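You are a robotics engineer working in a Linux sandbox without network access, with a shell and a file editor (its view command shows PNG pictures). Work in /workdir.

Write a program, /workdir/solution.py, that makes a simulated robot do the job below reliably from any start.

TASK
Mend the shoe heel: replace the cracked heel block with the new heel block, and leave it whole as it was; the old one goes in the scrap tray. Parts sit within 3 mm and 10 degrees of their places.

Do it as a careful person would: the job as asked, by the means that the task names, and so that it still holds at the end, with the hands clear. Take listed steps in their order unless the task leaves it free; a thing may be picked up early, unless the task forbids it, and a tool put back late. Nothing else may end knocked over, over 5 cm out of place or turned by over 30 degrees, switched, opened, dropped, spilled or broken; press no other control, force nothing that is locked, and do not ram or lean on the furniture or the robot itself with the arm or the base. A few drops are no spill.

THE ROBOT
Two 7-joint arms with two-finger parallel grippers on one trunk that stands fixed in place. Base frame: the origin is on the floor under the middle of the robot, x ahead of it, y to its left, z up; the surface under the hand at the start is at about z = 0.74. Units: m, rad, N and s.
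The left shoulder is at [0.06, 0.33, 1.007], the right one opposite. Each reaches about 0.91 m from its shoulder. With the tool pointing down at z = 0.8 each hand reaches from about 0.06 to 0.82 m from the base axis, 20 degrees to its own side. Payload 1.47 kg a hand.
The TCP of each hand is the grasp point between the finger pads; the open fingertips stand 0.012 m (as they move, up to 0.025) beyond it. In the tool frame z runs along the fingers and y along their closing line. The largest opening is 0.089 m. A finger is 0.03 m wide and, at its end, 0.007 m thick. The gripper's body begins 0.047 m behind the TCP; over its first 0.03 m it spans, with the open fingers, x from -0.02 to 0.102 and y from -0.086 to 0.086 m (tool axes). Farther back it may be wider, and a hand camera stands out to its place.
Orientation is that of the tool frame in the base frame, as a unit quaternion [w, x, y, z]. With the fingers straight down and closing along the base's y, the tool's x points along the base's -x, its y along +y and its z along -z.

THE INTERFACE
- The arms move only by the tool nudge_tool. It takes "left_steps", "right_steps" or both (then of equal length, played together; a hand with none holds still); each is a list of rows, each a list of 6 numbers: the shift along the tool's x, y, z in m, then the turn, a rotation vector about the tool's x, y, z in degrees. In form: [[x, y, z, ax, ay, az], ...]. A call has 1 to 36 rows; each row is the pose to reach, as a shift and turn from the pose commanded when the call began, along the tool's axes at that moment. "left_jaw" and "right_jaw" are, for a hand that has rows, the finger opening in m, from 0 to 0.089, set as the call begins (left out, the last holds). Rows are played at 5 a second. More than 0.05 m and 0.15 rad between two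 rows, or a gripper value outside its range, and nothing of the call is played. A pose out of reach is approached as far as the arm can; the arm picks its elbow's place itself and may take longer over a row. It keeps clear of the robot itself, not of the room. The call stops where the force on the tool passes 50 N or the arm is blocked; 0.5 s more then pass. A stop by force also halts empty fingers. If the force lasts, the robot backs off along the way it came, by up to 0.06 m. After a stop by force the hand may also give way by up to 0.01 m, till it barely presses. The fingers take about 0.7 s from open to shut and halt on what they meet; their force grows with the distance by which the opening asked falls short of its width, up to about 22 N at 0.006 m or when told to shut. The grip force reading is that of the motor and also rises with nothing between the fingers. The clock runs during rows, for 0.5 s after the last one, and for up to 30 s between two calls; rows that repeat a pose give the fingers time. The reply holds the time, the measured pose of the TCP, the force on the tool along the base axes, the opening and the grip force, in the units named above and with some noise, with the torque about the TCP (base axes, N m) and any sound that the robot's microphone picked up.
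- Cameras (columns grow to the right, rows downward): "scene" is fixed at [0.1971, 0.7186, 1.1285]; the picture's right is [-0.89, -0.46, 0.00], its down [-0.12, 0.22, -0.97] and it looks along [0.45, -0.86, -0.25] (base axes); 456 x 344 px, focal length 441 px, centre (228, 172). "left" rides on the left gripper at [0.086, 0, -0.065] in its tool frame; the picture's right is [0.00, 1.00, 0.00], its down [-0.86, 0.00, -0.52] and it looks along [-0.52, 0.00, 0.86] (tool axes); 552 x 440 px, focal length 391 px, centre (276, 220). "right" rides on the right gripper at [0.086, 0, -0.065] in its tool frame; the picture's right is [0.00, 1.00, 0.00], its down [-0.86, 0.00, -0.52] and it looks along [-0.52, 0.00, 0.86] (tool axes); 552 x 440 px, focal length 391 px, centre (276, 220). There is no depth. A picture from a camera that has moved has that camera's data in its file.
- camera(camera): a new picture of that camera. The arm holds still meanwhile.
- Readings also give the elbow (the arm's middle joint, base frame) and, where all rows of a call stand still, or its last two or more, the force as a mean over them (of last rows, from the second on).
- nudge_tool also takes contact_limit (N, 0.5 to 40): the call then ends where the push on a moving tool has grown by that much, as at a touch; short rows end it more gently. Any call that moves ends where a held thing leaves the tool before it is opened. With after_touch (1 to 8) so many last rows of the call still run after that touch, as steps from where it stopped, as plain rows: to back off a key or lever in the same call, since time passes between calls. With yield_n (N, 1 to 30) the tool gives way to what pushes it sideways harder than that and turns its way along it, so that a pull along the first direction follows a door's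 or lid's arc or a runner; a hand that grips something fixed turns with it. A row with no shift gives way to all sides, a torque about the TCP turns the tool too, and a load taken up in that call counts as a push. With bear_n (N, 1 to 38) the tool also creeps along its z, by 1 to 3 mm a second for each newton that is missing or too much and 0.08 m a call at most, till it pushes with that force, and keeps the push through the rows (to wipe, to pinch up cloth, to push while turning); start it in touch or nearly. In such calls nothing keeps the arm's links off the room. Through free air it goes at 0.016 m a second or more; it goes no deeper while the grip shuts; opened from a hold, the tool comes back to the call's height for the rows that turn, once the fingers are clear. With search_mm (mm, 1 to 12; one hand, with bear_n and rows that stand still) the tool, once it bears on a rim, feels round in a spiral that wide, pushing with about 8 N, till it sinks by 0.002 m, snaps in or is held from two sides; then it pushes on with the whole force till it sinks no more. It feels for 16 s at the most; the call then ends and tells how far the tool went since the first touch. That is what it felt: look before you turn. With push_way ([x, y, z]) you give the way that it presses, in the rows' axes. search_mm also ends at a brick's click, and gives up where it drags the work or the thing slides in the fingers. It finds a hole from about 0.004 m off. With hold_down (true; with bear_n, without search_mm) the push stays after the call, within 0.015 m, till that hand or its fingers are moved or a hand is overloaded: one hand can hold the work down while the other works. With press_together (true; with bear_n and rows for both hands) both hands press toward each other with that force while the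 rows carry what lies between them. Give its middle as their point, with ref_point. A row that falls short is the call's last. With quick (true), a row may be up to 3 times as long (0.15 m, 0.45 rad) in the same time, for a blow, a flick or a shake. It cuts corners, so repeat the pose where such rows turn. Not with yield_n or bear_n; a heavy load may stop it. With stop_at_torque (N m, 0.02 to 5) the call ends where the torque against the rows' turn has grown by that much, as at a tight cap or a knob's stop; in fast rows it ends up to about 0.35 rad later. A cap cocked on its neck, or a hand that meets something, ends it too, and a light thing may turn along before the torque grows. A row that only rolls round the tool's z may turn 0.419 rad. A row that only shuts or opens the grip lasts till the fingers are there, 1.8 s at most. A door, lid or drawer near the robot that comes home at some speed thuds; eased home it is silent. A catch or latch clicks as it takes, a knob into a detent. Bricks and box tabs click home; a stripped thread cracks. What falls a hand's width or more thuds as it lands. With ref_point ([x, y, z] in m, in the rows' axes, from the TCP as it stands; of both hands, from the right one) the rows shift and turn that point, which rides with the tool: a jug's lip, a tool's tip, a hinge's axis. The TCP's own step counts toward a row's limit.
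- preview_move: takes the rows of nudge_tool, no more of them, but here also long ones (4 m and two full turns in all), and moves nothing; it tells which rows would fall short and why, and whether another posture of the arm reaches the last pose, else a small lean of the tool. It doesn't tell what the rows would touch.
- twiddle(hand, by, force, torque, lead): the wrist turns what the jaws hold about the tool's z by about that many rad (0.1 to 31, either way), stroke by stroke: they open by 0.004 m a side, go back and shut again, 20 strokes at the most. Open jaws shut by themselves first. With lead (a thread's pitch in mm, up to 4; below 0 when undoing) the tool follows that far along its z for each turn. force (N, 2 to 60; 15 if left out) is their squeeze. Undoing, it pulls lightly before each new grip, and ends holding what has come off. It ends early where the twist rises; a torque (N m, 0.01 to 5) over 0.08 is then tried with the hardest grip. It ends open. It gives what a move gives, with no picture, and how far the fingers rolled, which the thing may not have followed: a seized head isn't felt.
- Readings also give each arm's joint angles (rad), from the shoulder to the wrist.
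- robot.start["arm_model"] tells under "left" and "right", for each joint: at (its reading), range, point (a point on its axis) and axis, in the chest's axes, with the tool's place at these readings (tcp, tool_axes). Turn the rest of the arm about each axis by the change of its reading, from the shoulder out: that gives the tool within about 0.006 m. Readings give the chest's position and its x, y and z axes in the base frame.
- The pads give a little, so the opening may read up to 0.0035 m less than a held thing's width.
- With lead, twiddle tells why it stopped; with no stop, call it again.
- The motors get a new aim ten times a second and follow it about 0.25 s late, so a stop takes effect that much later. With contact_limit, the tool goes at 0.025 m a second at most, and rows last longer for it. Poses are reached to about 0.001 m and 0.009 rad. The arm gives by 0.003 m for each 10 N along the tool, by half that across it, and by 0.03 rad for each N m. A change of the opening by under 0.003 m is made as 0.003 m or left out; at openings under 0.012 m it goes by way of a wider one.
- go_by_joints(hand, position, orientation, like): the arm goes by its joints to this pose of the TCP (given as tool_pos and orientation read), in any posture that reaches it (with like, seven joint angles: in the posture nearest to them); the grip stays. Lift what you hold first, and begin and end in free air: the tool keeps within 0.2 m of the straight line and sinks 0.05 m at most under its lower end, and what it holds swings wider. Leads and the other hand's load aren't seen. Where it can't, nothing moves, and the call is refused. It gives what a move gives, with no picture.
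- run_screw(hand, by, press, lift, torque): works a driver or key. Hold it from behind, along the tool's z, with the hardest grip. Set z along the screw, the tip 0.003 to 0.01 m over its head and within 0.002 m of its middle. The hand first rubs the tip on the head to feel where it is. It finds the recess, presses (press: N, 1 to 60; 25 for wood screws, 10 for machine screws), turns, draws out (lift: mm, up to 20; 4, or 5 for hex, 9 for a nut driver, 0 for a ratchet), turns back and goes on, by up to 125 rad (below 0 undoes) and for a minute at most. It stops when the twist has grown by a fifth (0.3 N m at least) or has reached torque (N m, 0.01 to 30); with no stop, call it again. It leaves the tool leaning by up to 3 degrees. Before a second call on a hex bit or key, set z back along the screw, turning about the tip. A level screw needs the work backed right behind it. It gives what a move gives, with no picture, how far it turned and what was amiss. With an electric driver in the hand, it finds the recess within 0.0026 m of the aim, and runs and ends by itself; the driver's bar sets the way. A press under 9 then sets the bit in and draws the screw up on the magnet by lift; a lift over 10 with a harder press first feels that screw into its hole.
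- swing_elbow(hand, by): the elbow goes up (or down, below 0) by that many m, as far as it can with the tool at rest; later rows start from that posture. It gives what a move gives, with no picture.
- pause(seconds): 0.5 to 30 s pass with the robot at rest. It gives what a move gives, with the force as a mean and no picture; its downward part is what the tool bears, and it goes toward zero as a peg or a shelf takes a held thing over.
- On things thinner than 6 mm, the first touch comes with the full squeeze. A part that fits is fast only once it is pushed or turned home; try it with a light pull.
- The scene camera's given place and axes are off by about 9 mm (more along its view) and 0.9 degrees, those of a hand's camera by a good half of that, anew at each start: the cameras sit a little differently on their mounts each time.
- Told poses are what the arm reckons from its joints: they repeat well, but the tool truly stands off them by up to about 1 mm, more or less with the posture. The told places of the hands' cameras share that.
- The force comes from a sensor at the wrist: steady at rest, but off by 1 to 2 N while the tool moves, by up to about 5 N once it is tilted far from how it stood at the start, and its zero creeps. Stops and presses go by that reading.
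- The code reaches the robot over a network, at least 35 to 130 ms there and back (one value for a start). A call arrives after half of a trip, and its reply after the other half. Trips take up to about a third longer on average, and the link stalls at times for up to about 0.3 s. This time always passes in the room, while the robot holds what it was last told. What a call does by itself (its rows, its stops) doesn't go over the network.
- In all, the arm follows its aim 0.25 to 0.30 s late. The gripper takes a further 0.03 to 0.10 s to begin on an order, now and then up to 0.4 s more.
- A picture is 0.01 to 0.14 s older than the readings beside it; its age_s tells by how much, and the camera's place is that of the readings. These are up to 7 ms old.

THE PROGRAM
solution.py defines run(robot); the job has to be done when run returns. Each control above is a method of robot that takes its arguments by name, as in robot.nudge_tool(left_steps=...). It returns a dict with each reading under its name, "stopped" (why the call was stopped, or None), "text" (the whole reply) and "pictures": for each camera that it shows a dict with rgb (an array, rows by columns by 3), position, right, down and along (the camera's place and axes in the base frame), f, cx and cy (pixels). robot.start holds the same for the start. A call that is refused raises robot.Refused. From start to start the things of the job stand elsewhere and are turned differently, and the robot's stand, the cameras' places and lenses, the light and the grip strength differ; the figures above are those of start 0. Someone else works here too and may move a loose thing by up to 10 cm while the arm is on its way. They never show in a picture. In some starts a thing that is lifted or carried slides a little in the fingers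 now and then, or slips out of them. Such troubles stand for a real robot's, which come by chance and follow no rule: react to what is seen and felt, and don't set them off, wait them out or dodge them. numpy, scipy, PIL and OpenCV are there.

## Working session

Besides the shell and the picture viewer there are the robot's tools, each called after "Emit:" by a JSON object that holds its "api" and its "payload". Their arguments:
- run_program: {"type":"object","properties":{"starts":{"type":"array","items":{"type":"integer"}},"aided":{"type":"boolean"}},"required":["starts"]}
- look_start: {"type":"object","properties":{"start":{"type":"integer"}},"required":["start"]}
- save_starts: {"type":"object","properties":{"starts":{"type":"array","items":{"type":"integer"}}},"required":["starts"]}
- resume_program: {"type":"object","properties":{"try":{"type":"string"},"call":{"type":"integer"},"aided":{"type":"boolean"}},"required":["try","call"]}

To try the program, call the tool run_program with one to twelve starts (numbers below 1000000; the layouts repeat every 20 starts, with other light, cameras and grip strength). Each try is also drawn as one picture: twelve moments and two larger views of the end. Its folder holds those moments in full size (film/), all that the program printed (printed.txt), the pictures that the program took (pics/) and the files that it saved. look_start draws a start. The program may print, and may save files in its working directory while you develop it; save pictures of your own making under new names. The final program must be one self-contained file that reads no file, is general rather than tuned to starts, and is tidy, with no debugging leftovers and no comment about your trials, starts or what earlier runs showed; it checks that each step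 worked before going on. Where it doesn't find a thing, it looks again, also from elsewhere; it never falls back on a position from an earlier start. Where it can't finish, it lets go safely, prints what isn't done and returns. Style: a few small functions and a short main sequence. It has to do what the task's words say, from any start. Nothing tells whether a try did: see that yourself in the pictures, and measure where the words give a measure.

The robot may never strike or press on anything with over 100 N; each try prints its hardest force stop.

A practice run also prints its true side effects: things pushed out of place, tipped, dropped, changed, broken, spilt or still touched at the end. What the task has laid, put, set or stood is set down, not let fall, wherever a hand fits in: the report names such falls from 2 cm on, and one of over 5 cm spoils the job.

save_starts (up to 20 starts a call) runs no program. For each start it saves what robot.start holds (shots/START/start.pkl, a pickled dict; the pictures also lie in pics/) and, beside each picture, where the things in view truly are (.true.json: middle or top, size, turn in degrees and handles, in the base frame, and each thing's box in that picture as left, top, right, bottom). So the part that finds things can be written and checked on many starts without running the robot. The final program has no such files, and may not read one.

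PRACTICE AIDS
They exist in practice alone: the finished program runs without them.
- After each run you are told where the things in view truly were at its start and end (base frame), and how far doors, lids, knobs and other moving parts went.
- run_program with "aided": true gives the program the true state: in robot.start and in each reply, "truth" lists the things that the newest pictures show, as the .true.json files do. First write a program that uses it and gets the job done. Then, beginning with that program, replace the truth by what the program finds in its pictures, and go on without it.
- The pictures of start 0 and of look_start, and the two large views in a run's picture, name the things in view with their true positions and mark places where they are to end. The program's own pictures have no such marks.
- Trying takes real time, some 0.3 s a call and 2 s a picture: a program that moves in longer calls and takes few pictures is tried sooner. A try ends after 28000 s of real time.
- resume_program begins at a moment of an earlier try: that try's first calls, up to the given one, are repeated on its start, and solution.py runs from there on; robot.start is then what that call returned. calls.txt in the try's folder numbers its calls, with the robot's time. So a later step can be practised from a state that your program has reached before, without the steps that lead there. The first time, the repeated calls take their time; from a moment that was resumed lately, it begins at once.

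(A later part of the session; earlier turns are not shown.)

View /workdir/pics/sheet_scene0.png

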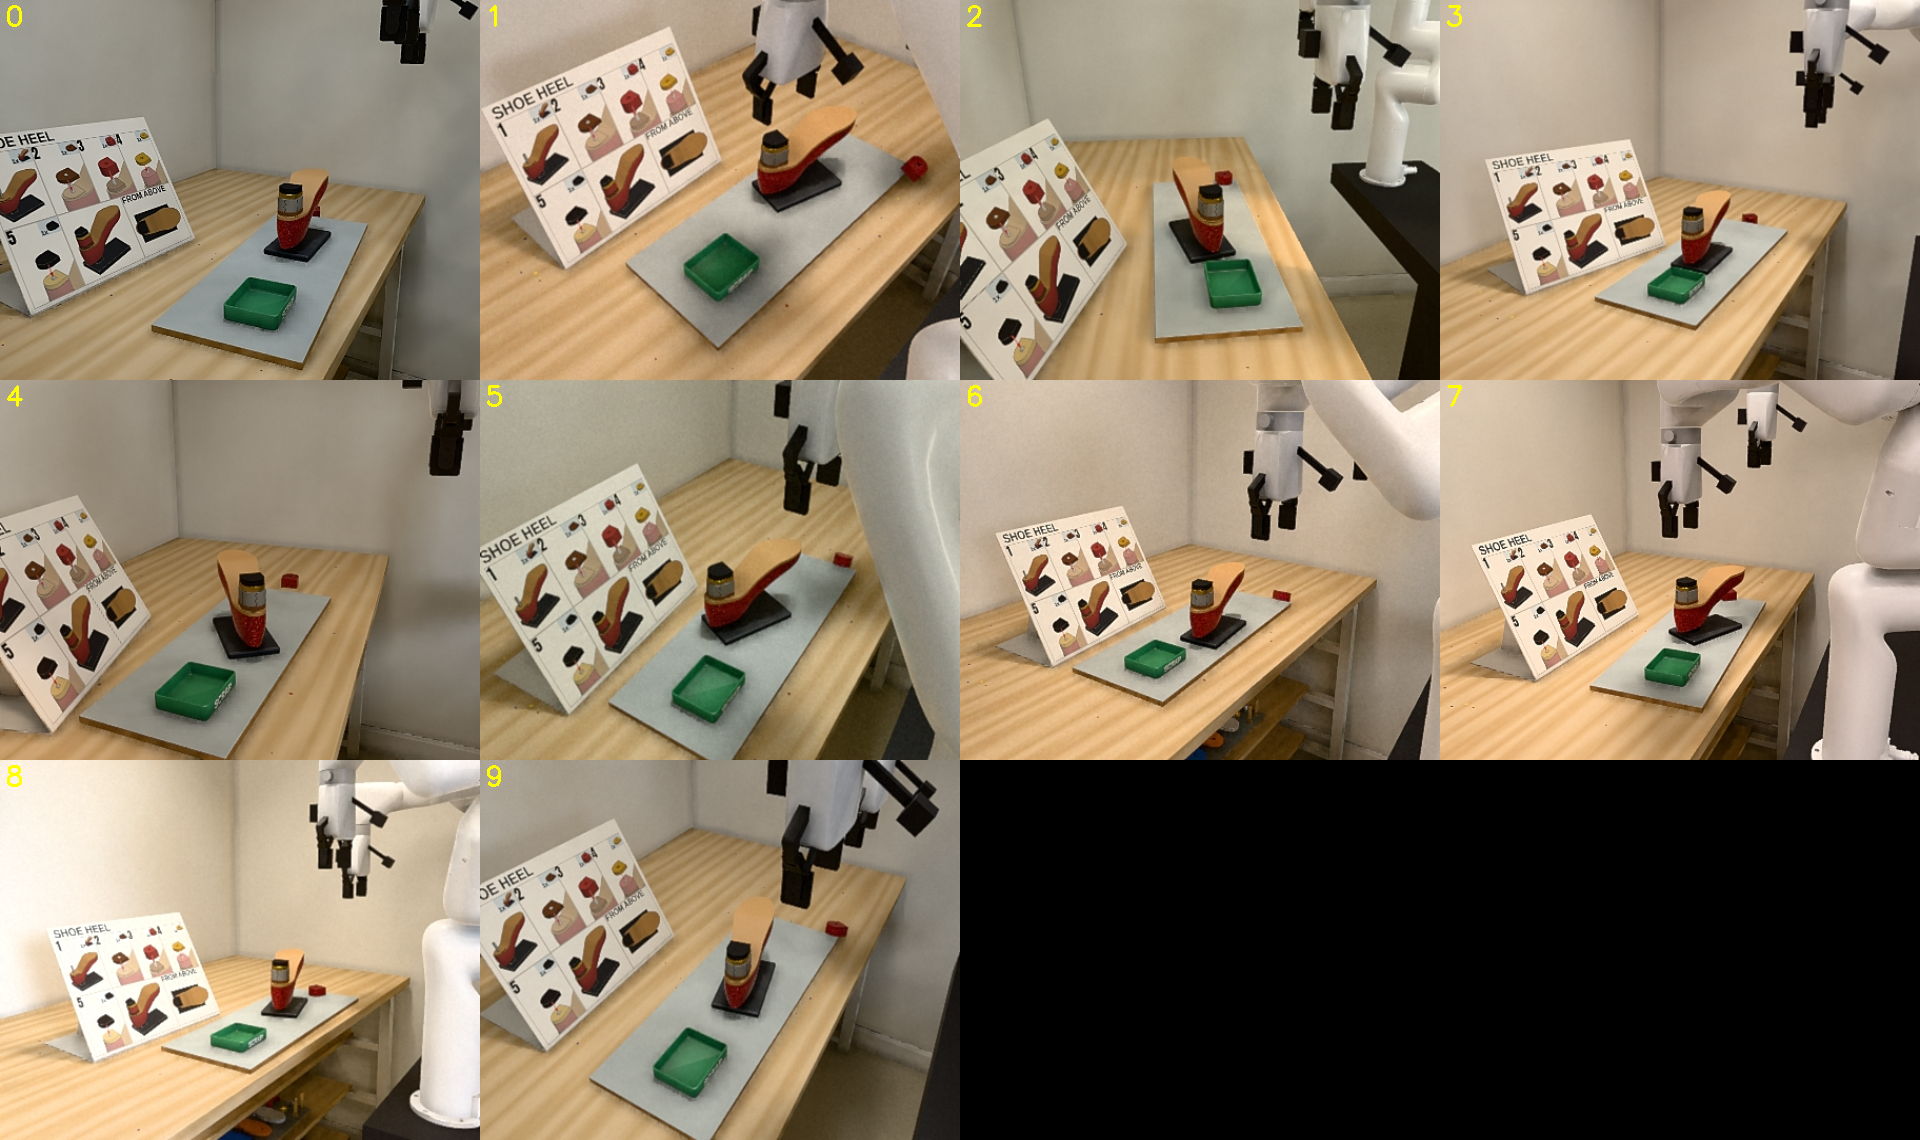

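View /workdir/pics/sheet_left0.png

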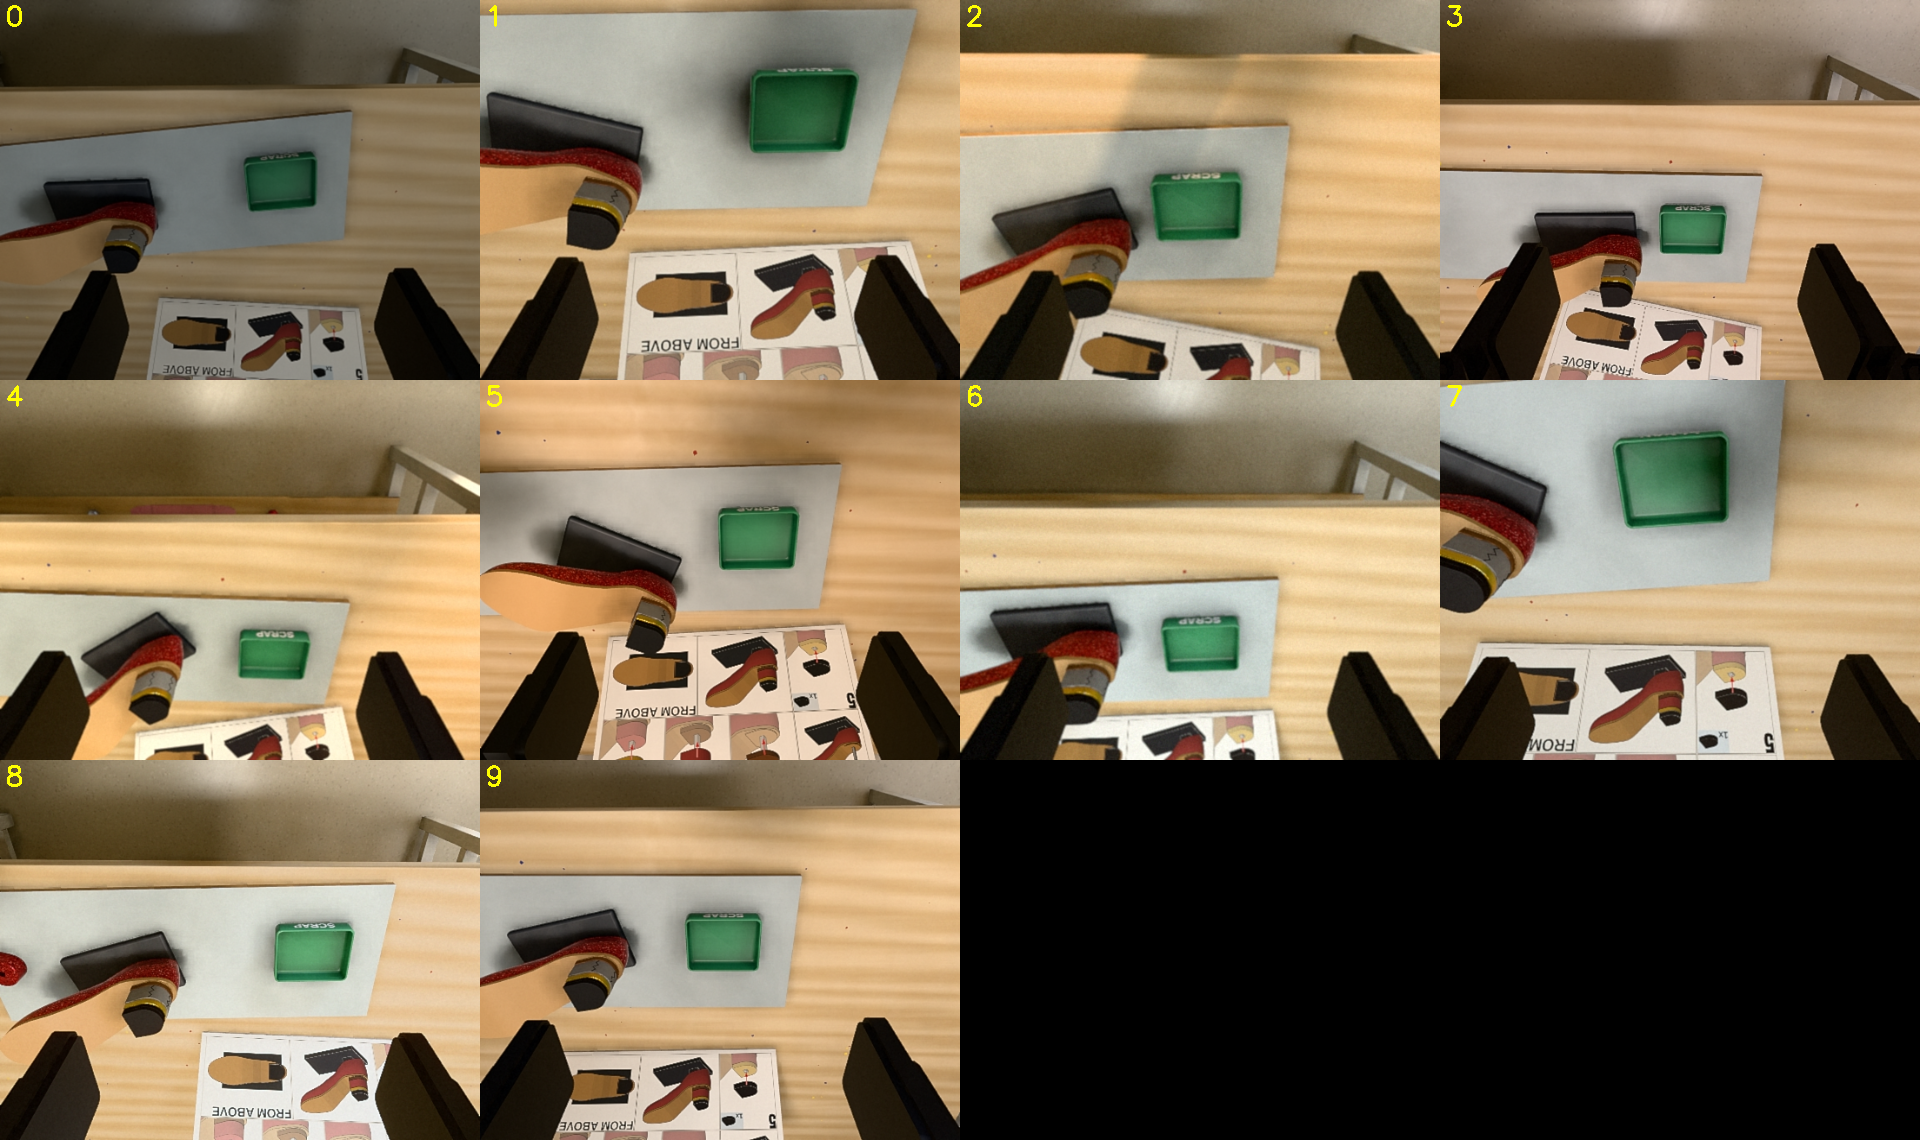

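View /workdir/pics/sheet_right0.png

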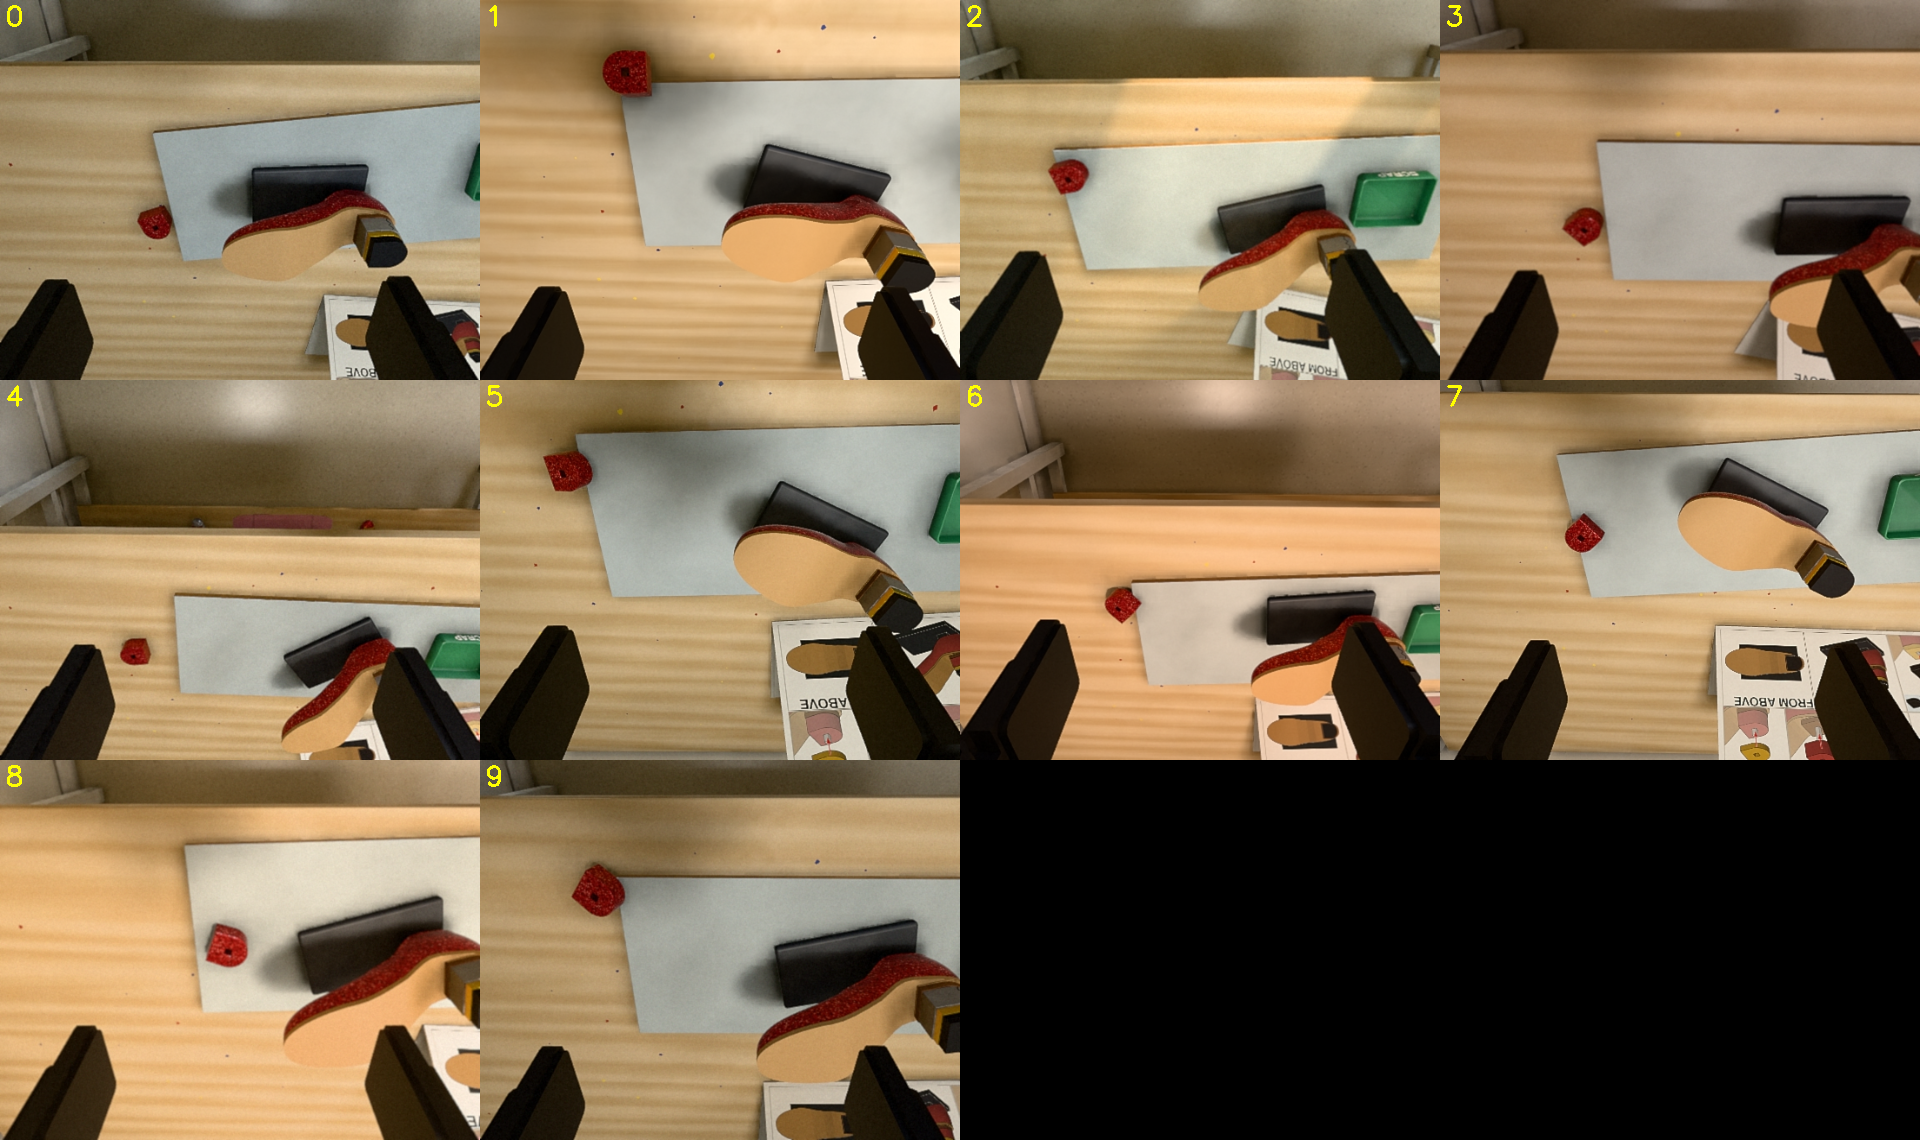

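View /workdir/pics/sheet_scene1.png

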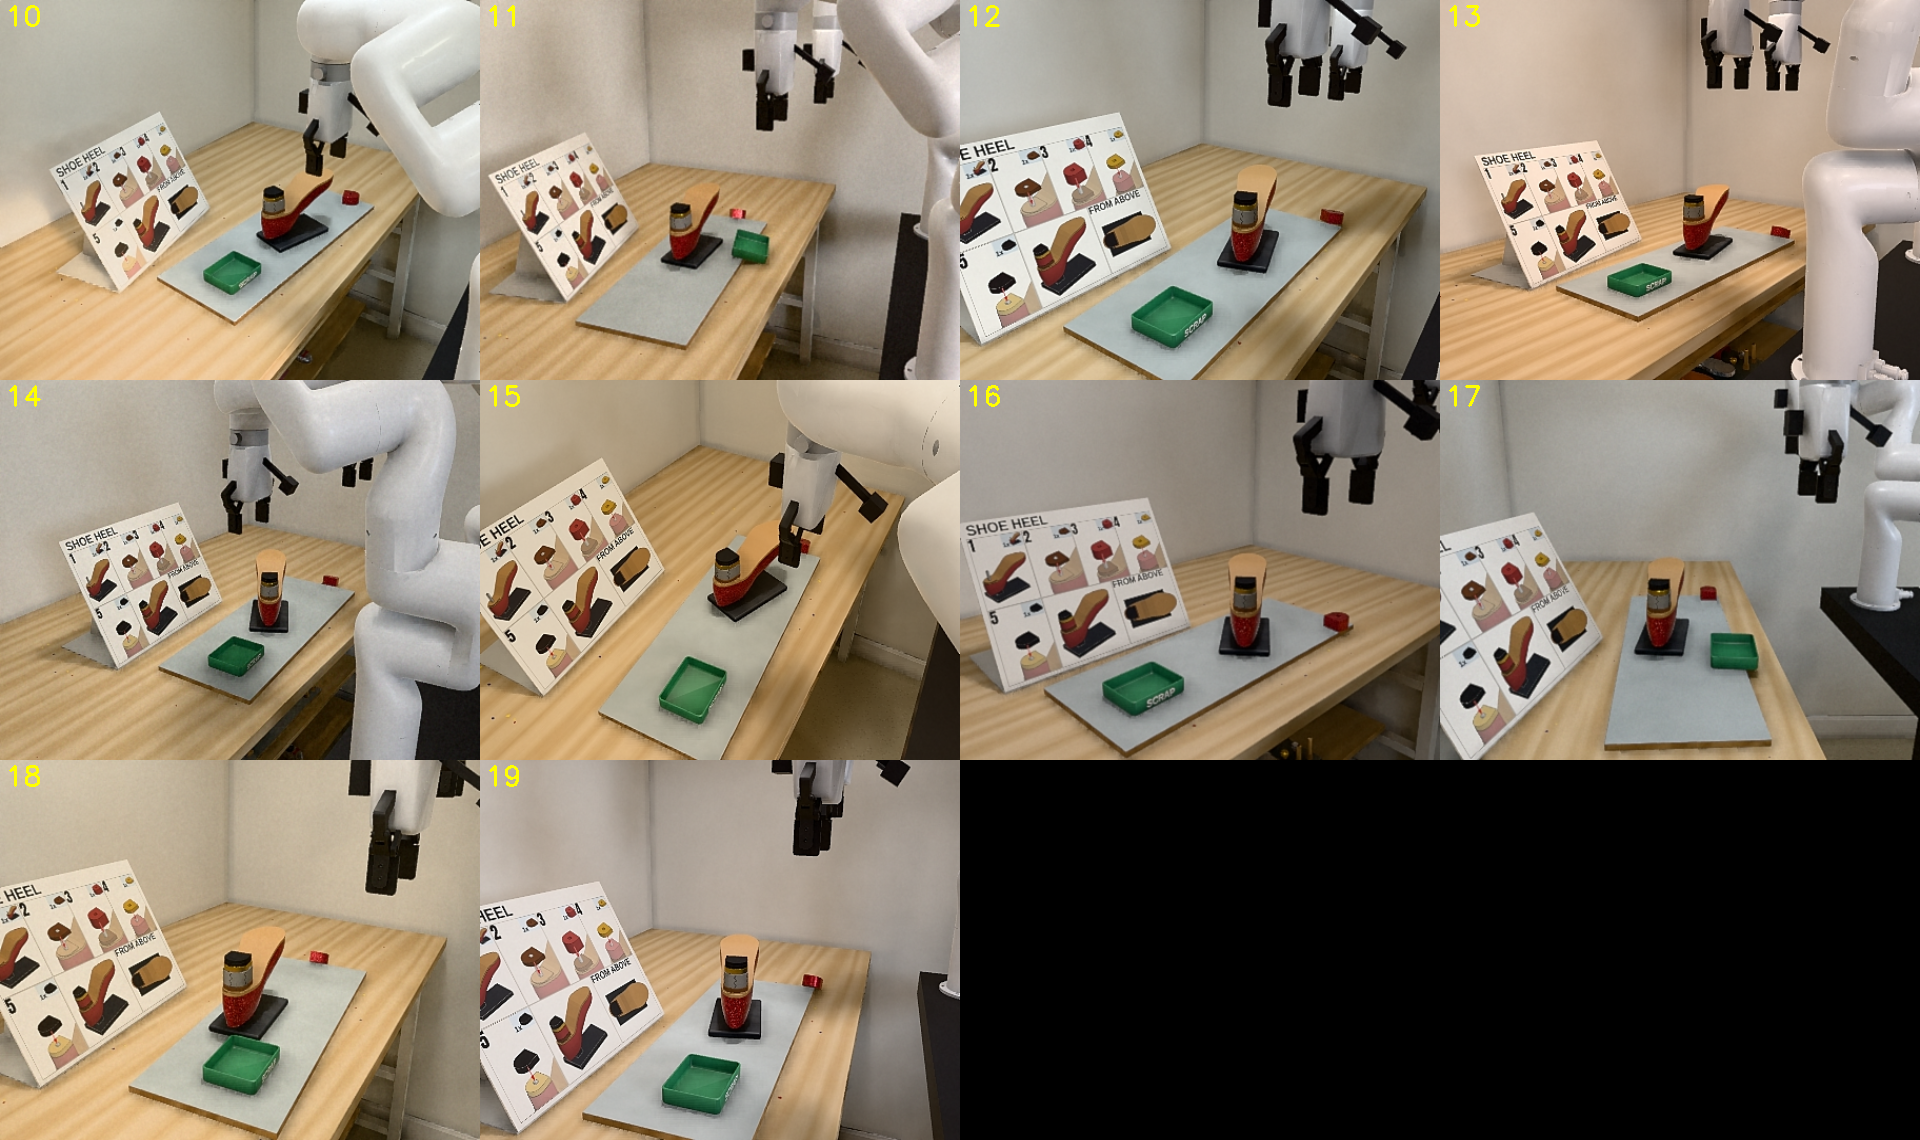

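View /workdir/pics/sheet_left1.png

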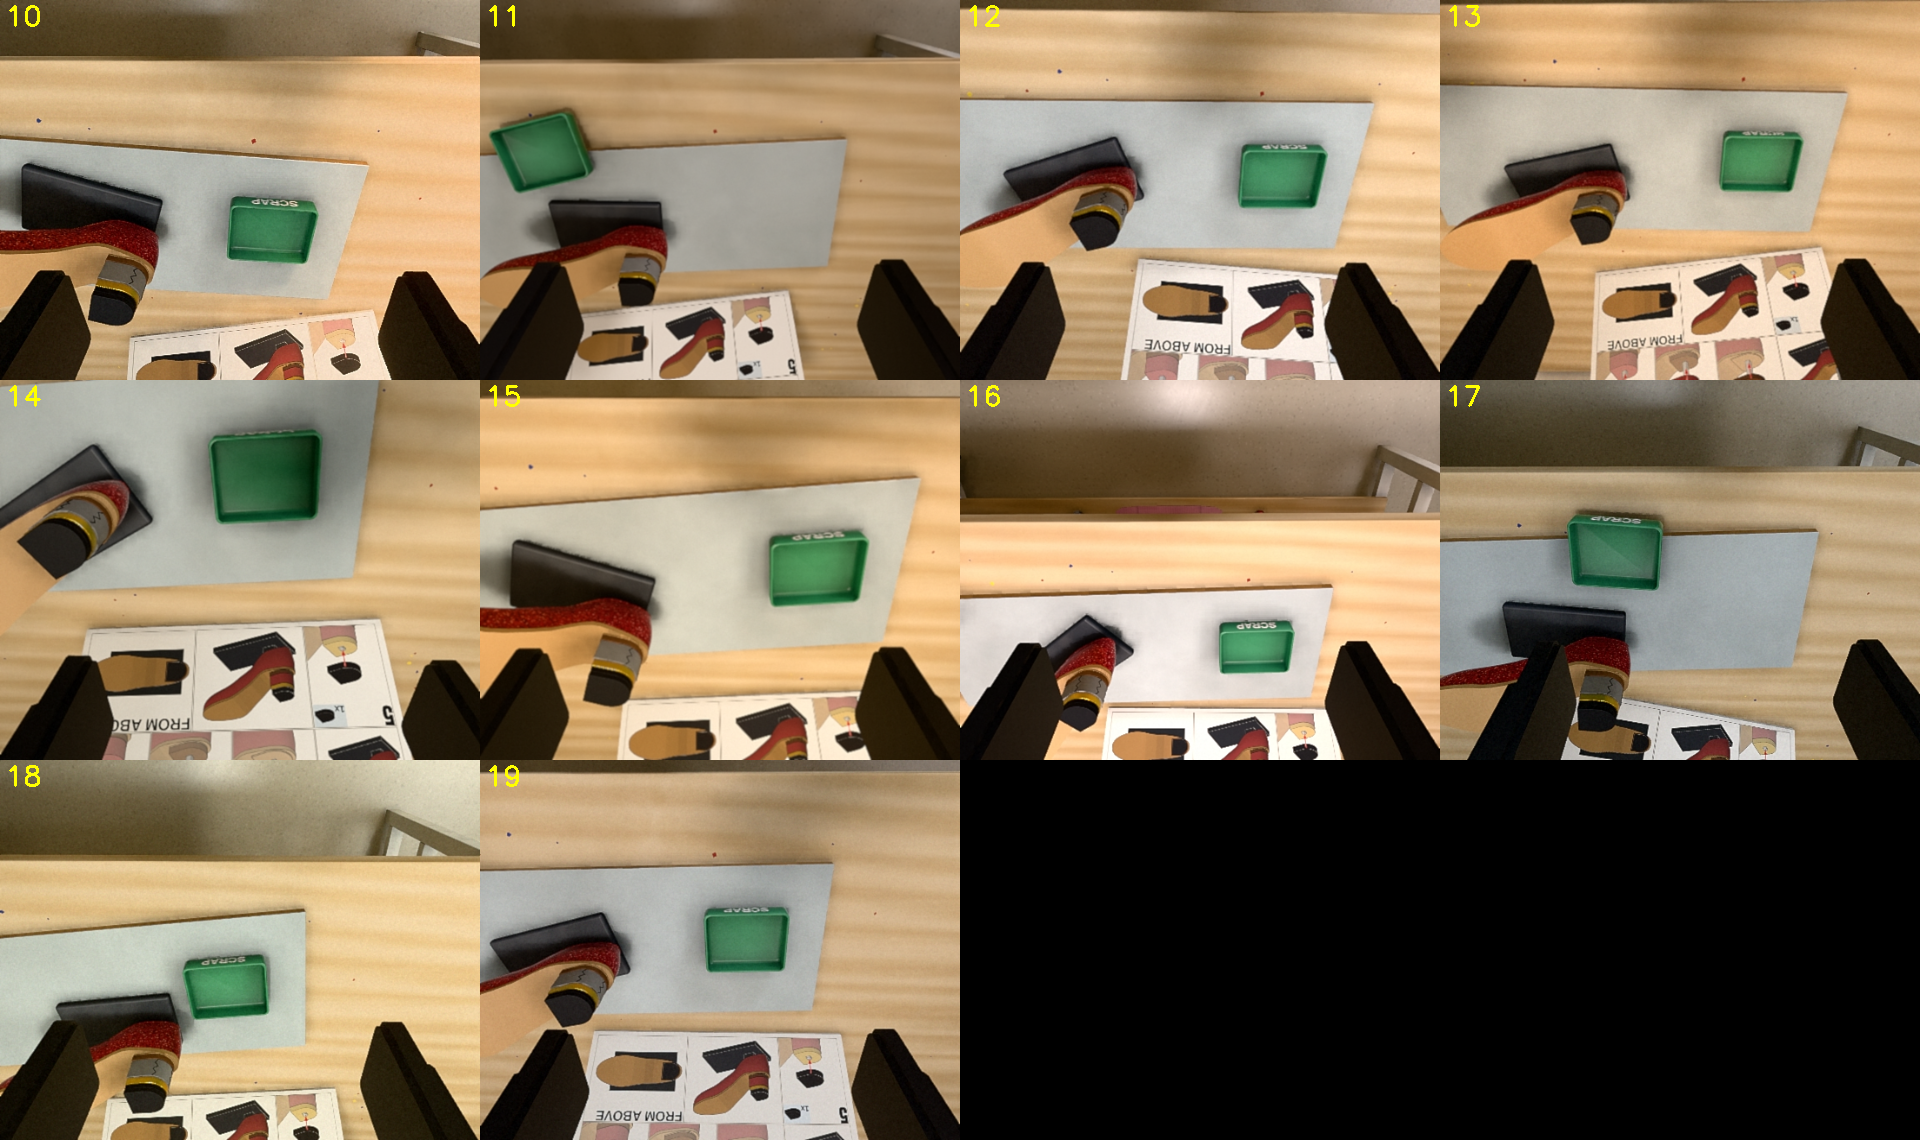

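View /workdir/pics/sheet_right1.png

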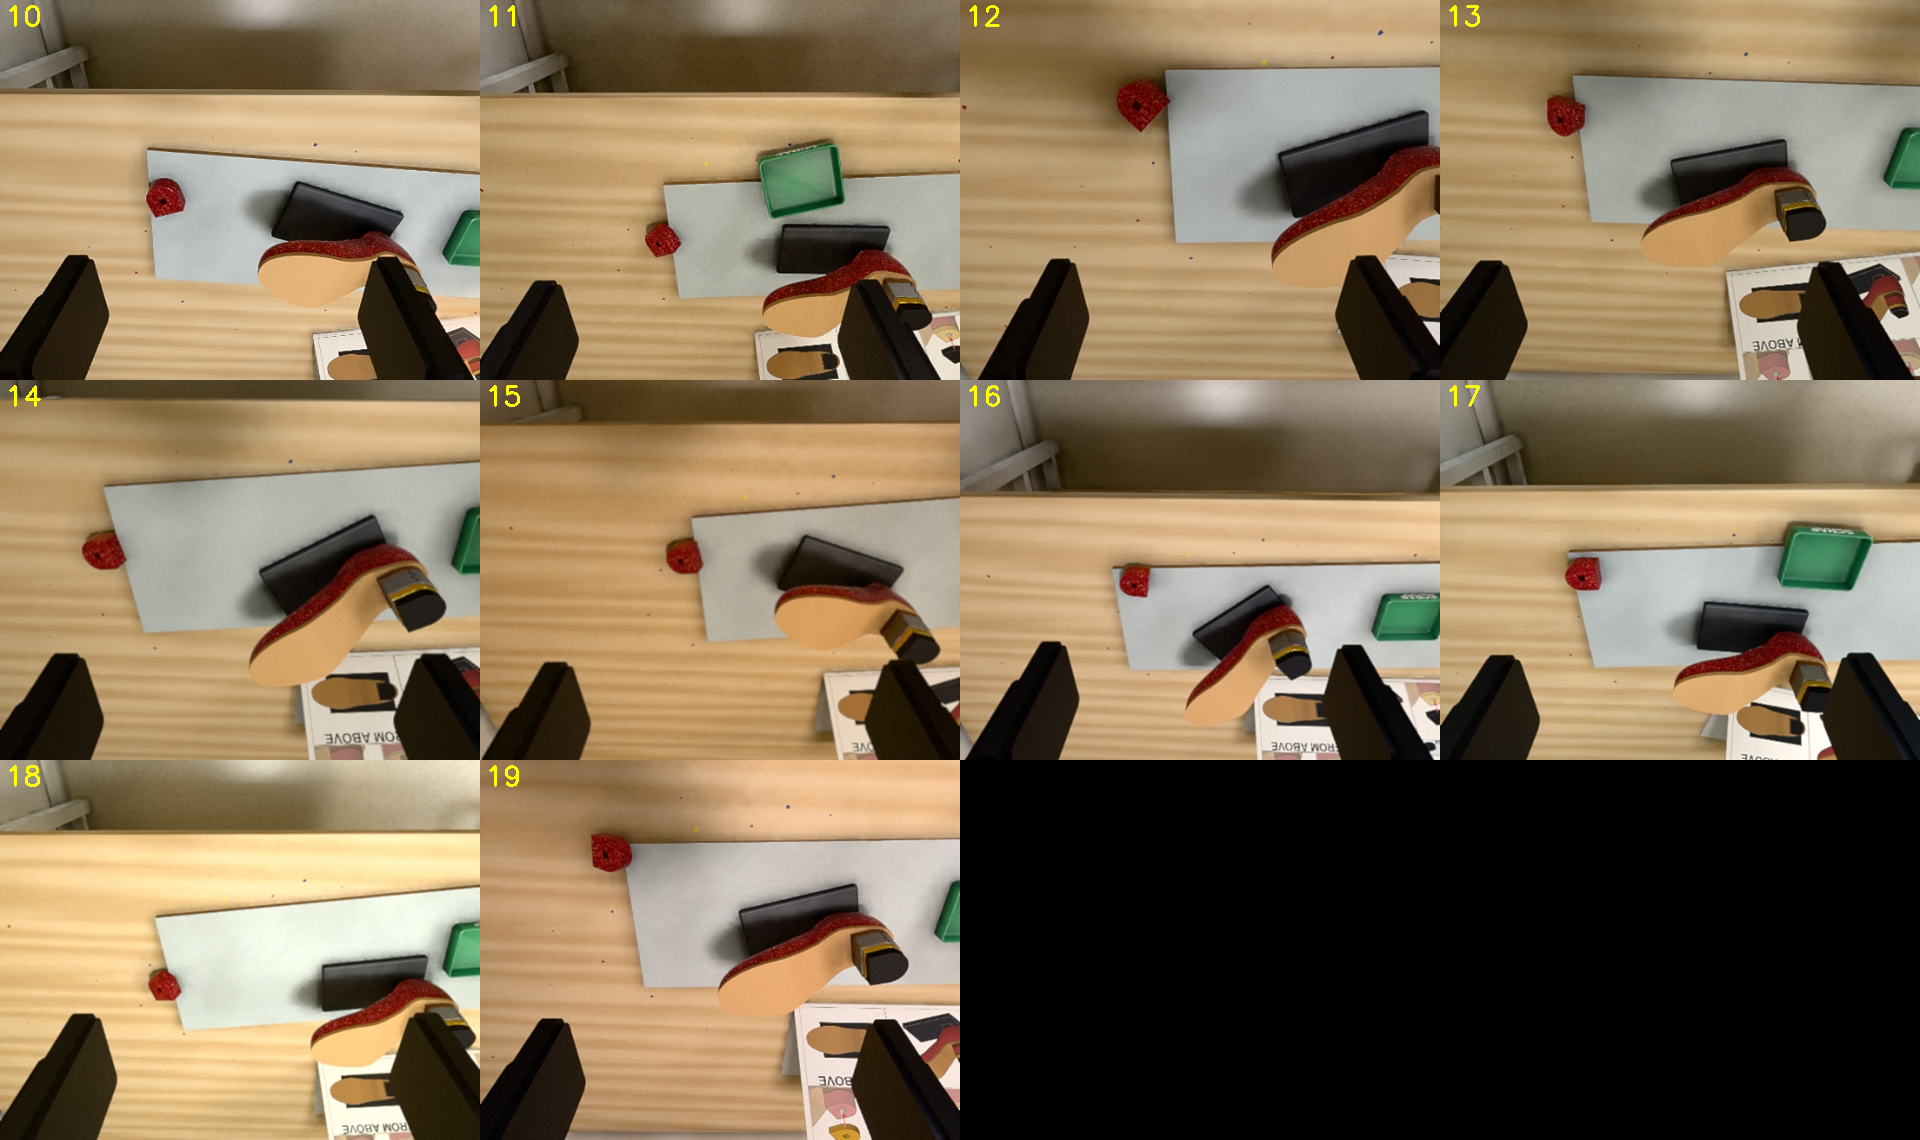

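```bash
cd /workdir; python3 - <<'E'
import pickle,numpy as np,cv2
from PIL import Image
def g(s,c): return pickle.load(open(f'shots/{s}/start.pkl','rb'))['pictures'][c]['rgb']
a=cv2.resize(g(12,'scene')[95:320,0:230],None,fx=4,fy=4,interpolation=cv2.INTER_CUBIC)
b=cv2.resize(g(1,'scene')[20:245,0:260],None,fx=4,fy=4,interpolation=cv2.INTER_CUBIC)
Image.fromarray(np.hstack([a,b])).save('pics/leaf.png')
E
```

```text
(no output)
```

View /workdir/pics/leaf.png

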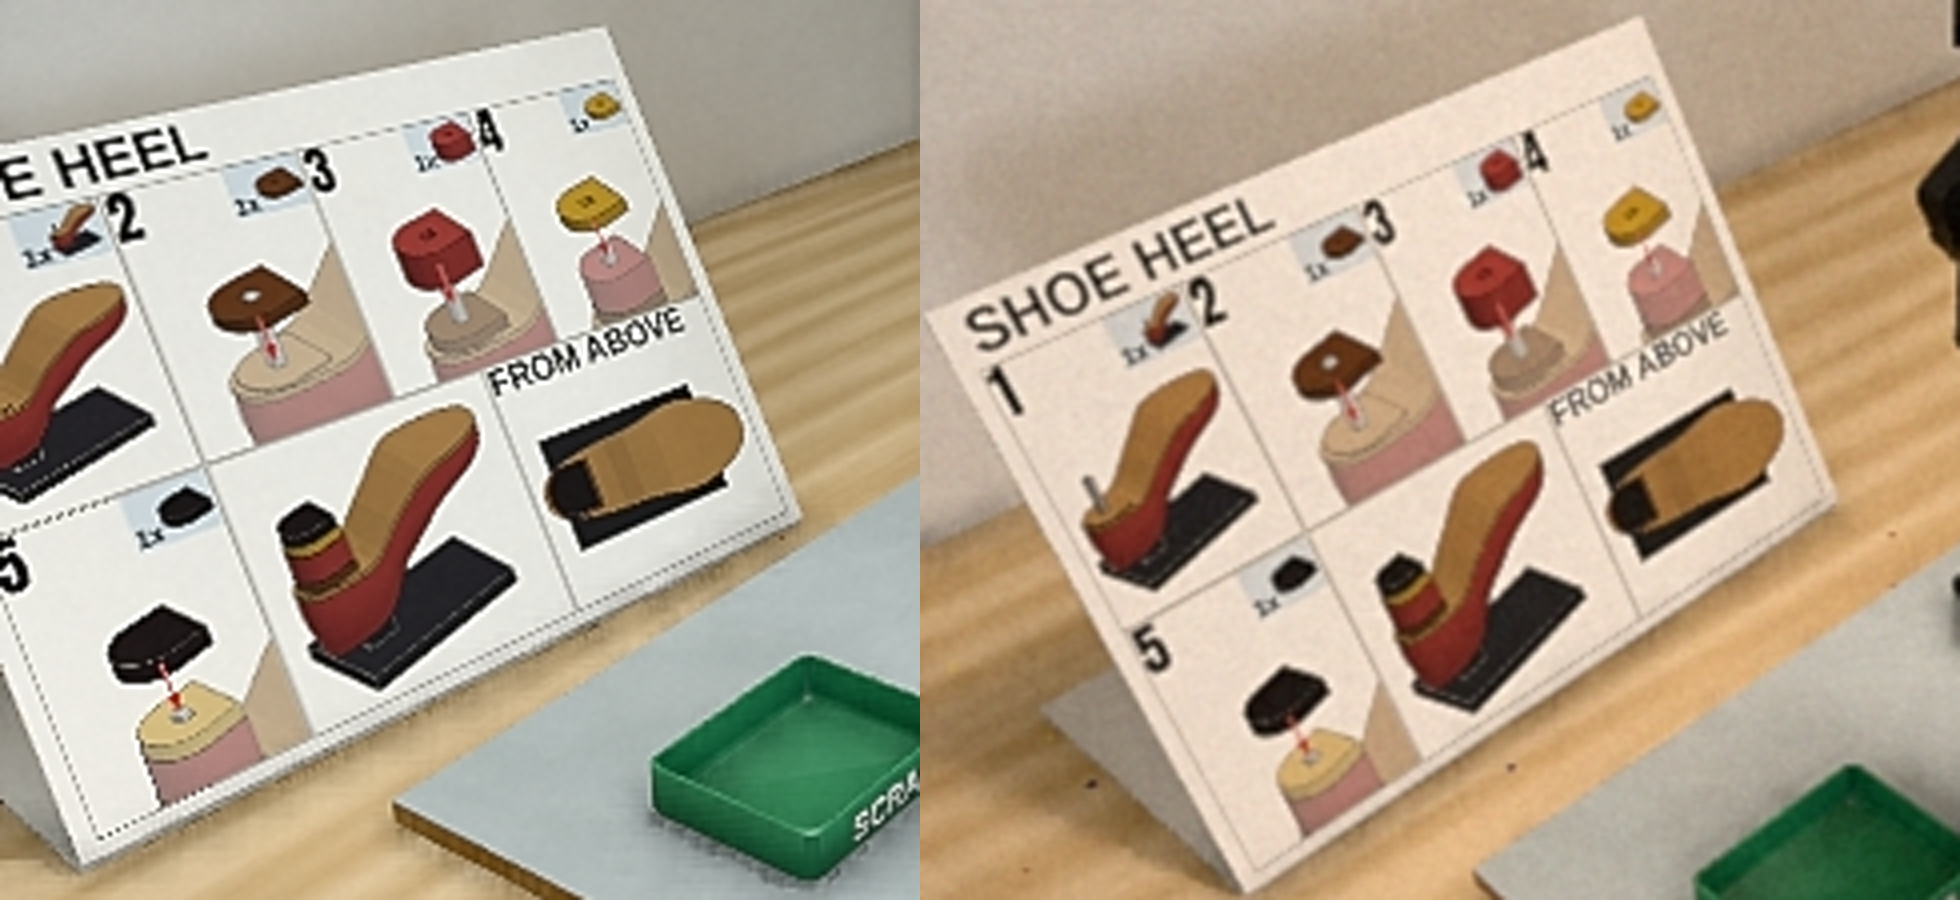

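```bash
cd /workdir; mkdir -p dev; cat > dev/xlib.py <<'E'
import numpy as np, pickle, time
from scipy.spatial.transform import Rotation as Rot
LOG=[]
def down(yaw):
    "tool x along yaw (deg), z down"
    c,s=np.cos(np.radians(yaw)),np.sin(np.radians(yaw))
    return np.array([[c,s,0],[s,-c,0],[0,0,-1.]])
class Arm:
    def __init__(s,robot,hand):
        s.r=robot; s.h=hand; s.last=robot.start
    def g(s,k): return np.array(s.last[s.h+'_'+k])
    @property
    def p(s): return s.g('tool_pos')
    @property
    def R(s):
        w,x,y,z=s.g('orientation'); return Rot.from_quat([x,y,z,w]).as_matrix()
    def note(s,tag,rep):
        s.last=rep; LOG.append((tag,s.h,rep))
        print(tag,s.h,'t',rep['time_s'],'p',s.p,'F',s.g('force'),'T',s.g('ft_torque'),'w',s.g('gripper_width'),s.g('gripper_force'),'stop',rep['stopped'],list(rep.get('pictures',{})), [l for l in rep['text'].split('\n') if not l.startswith(('left_','right_','chest','time_s'))])
        return rep
    def go(s,p,R=None,step=0.03,jaw=None,hold=1,tag='go',**kw):
        R=s.R if R is None else R
        d=s.R.T@(np.array(p)-s.p); rv=Rot.from_matrix(s.R.T@R).as_rotvec()
        n=int(max(1,np.ceil(np.linalg.norm(d)/step),np.ceil(np.linalg.norm(rv)/0.14)))
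        n=min(n,36-hold)
        rows=[[*(d*i/n),*np.degrees(rv*i/n)] for i in list(range(1,n+1))+[n]*hold]
        a={s.h+'_steps':[[float(v) for v in r] for r in rows]}
        if jaw is not None: a[s.h+'_jaw']=jaw
        return s.note(tag,s.r.nudge_tool(**a,**kw))
    def jaw(s,w,n=4):
        return s.note('jaw',s.r.nudge_tool(**{s.h+'_steps':[[0]*6]*n,s.h+'_jaw':w}))
    def pic(s,tag='pic',cam=None):
        return s.note(tag,s.r.camera(camera=cam or s.h))
def truth(rep,name):
    t=rep['truth']
    if isinstance(t,dict): t=t.get('things',t)
    for x in t:
        if x['name']==name and 'centre' in x: return x
def save():
    pickle.dump(LOG,open('log.pkl','wb'))
E
cat > dev/x1.py <<'E'
def run(robot):
    try: main(robot)
    finally: save()
def main(robot):
    print(robot.start['truth'])
    L=Arm(robot,'left')
    t=truth(robot.start,'rubber heel tip'); c=np.array(t['centre']); yaw=t['yaw']
    R=down(yaw); ax=R[:,0]
    L.go([c[0],c[1],1.0],R); print(L.last['text']); L.pic()
    L.go(np.r_[c[:2]-0.03*ax[:2],0.94],R); L.pic()
    L.go([c[0],c[1],0.9105],R,step=0.01); L.pic()
    L.jaw(0.0); L.pic()
    for dz in [0.001,0.002,0.003,0.004,0.006,0.008,0.012,0.016,0.02]:
        L.go([c[0],c[1],0.9105+dz],R,step=0.002,hold=2,tag='pull')
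    L.pic(); print(L.last['truth'])
    L.go(np.r_[c[:2]-0.04*ax[:2],0.95],R); L.pic(); L.pic(cam='scene')
    print(L.last['truth'])
E
cat dev/xlib.py dev/x1.py > solution.py
```

```text
(no output)
```

Emit:
{"api": "run_program", "payload": {"starts": [8], "aided": true}}

```text
start 8: the program crashed; ended at 4 s after 2 calls; force stops 0; side effects: none; picture: runs/002_start8/film.png
truly, at the start (base frame, m): upturned shoe middle [0.568, -0.005, 0.823], turned -73.0 degrees; heel lift middle [0.543, 0.075, 0.847], turned -73.0 degrees; new heel block middle [0.558, -0.171, 0.764], turned -109.0 degrees; heel band middle [0.543, 0.075, 0.88], turned -73.0 degrees; rubber heel tip middle [0.543, 0.075, 0.891], turned -73.0 degrees; cracked heel block middle [0.543, 0.075, 0.863], turned -73.0 degrees; scrap tray top [0.523, 0.295, 0.756], turned -88.0 degrees; heel work board middle [0.548, 0.095, 0.746], turned -88.0 degrees; scrap tray middle [0.523, 0.295, 0.764], turned -88.0 degrees
truly, at the end (base frame, m): upturned shoe middle [0.568, -0.005, 0.823], turned -73.0 degrees; heel lift middle [0.543, 0.075, 0.847], turned -73.0 degrees; new heel block middle [0.558, -0.171, 0.764], turned -109.0 degrees; heel band middle [0.543, 0.075, 0.88], turned -73.0 degrees; rubber heel tip middle [0.543, 0.075, 0.891], turned -73.0 degrees; cracked heel block middle [0.543, 0.075, 0.863], turned -73.0 degrees; scrap tray top [0.523, 0.295, 0.756], turned -88.0 degrees; heel work board middle [0.548, 0.095, 0.746], turned -88.0 degrees; scrap tray middle [0.523, 0.295, 0.764], turned -88.0 degrees; heel leaflet middle [0.814, 0.325, 0.873], turned -93.0 degrees
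acked heel block', 'centre': [0.543, 0.075, 0.863], 'size': [0.047, 0.045, 0.025], 'yaw': -73.0, 'tilt': 0, 'foot_top_z': [0.851, 0.876]}, {'name': 'scrap tray', 'top': [0.523, 0.295, 0.756], 'size': [0.104, 0.084], 'yaw': -88.0}, {'name': 'heel work board', 'centre': [0.548, 0.095, 0.746], 'size': [0.62, 0.24, 0.012], 'yaw': -88.0, 'tilt': 0, 'foot_top_z': [0.74, 0.752]}, {'name': 'scrap tray', 'centre': [0.523, 0.295, 0.764], 'size': [0.11, 0.09, 0.025], 'yaw': -88.0, 'tilt': 0, 'foot_top_z': [0.752, 0.777]}]
go left t 3.6 p [0.5432 0.0747 0.9996] F [ 0.1  0.  -0.3] T [-0.01  0.02  0.  ] w 0.0887 0.0 stop None [] ["left joints allow a turn about the tool's z of: [2.269, -4.363]"]
time_s: 3.6
left_tool_pos: [0.5432, 0.0747, 0.9996]
left_orientation: [0.002, 0.804, -0.594, -0.002]
left_force: [0.1, 0.0, -0.3]
left_ft_torque: [-0.01, 0.02, 0.0]
left_gripper_width: 0.0887
left_gripper_force: 0.0
left_joint angles: [0.88, 0.269, -0.456, 1.637, 0.124, 1.269, -0.871]
left_elbow: [0.156, 0.2501, 1.2769]
right_tool_pos: [0.4351, -0.157, 1.0562]
right_orientation: [0.0, -0.001, 1.0, 0.002]
right_force: [0.0, 0.1, -0.2]
right_ft_torque: [-0.02, 0.01, 0.01]
right_gripper_width: 0.0887
right_gripper_force: 0.2
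right_joint angles: [1.461, -0.379, -0.866, 2.012, -0.288, 1.388, -2.457]
right_elbow: [0.0909, -0.41, 1.2921]
left joints allow a turn about the tool's z of: [2.269, -4.363]
chest position: [0.0, 0.0001, 1.0069]
chest axes: [[1.0, 0.0, 0.0], [0.0, 1.0, 0.0], [0.0, 0.0, 1.0]]
Traceback (most recent call last):
  File "solution.py", line 42, in run
    try: main(robot)
         ~~~~^^^^^^^
  File "solution.py", line 49, in main
    L.go([c[0],c[1],1.0],R); print(L.last['text']); L.pic()
                                                    ~~~~~^^
  File "solution.py", line 33, in pic
    return s.note(tag,s.r.camera(camera=cam or s.h))
           ~~~~~~^^^^^^^^^^^^^^^^^^^^^^^^^^^^^^^^^^^
  File "solution.py", line 19, in note
    print(tag,s.h,'t',rep['time_s'],'p',s.p,'F',s.g('force'),'T',s.g('ft_torque'),'w',s.g('gripper_width'),s.g('gripper_force'),'stop',rep['stopped'],list(rep.get('pictures',{})), [l for l in rep['text'].split('\n') if not l.startswith(('left_','right_','chest','time_s'))])
                      ~~~^^^^^^^^^^
KeyError: 'time_s'
```

```bash
cd /workdir; python3 - <<'E'
s=open('dev/xlib.py').read()
s=s.replace("""        return s.note(tag,s.r.camera(camera=cam or s.h))""","""        rep=s.r.camera(camera=cam or s.h); rep['tool']=(s.p,s.R,s.g('gripper_width')); LOG.append((tag,s.h,rep)); s.seen=rep
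        print(tag,[k for k in rep]); return rep""")
open('dev/xlib.py','w').write(s)
s=open('dev/x1.py').read().replace("L.last['truth']","L.seen['truth']").replace("print(robot.start['truth'])","").replace("print(L.last['text']); ","")
open('dev/x1.py','w').write(s)
E
cat dev/xlib.py dev/x1.py > solution.py
```

```text
(no output)
```

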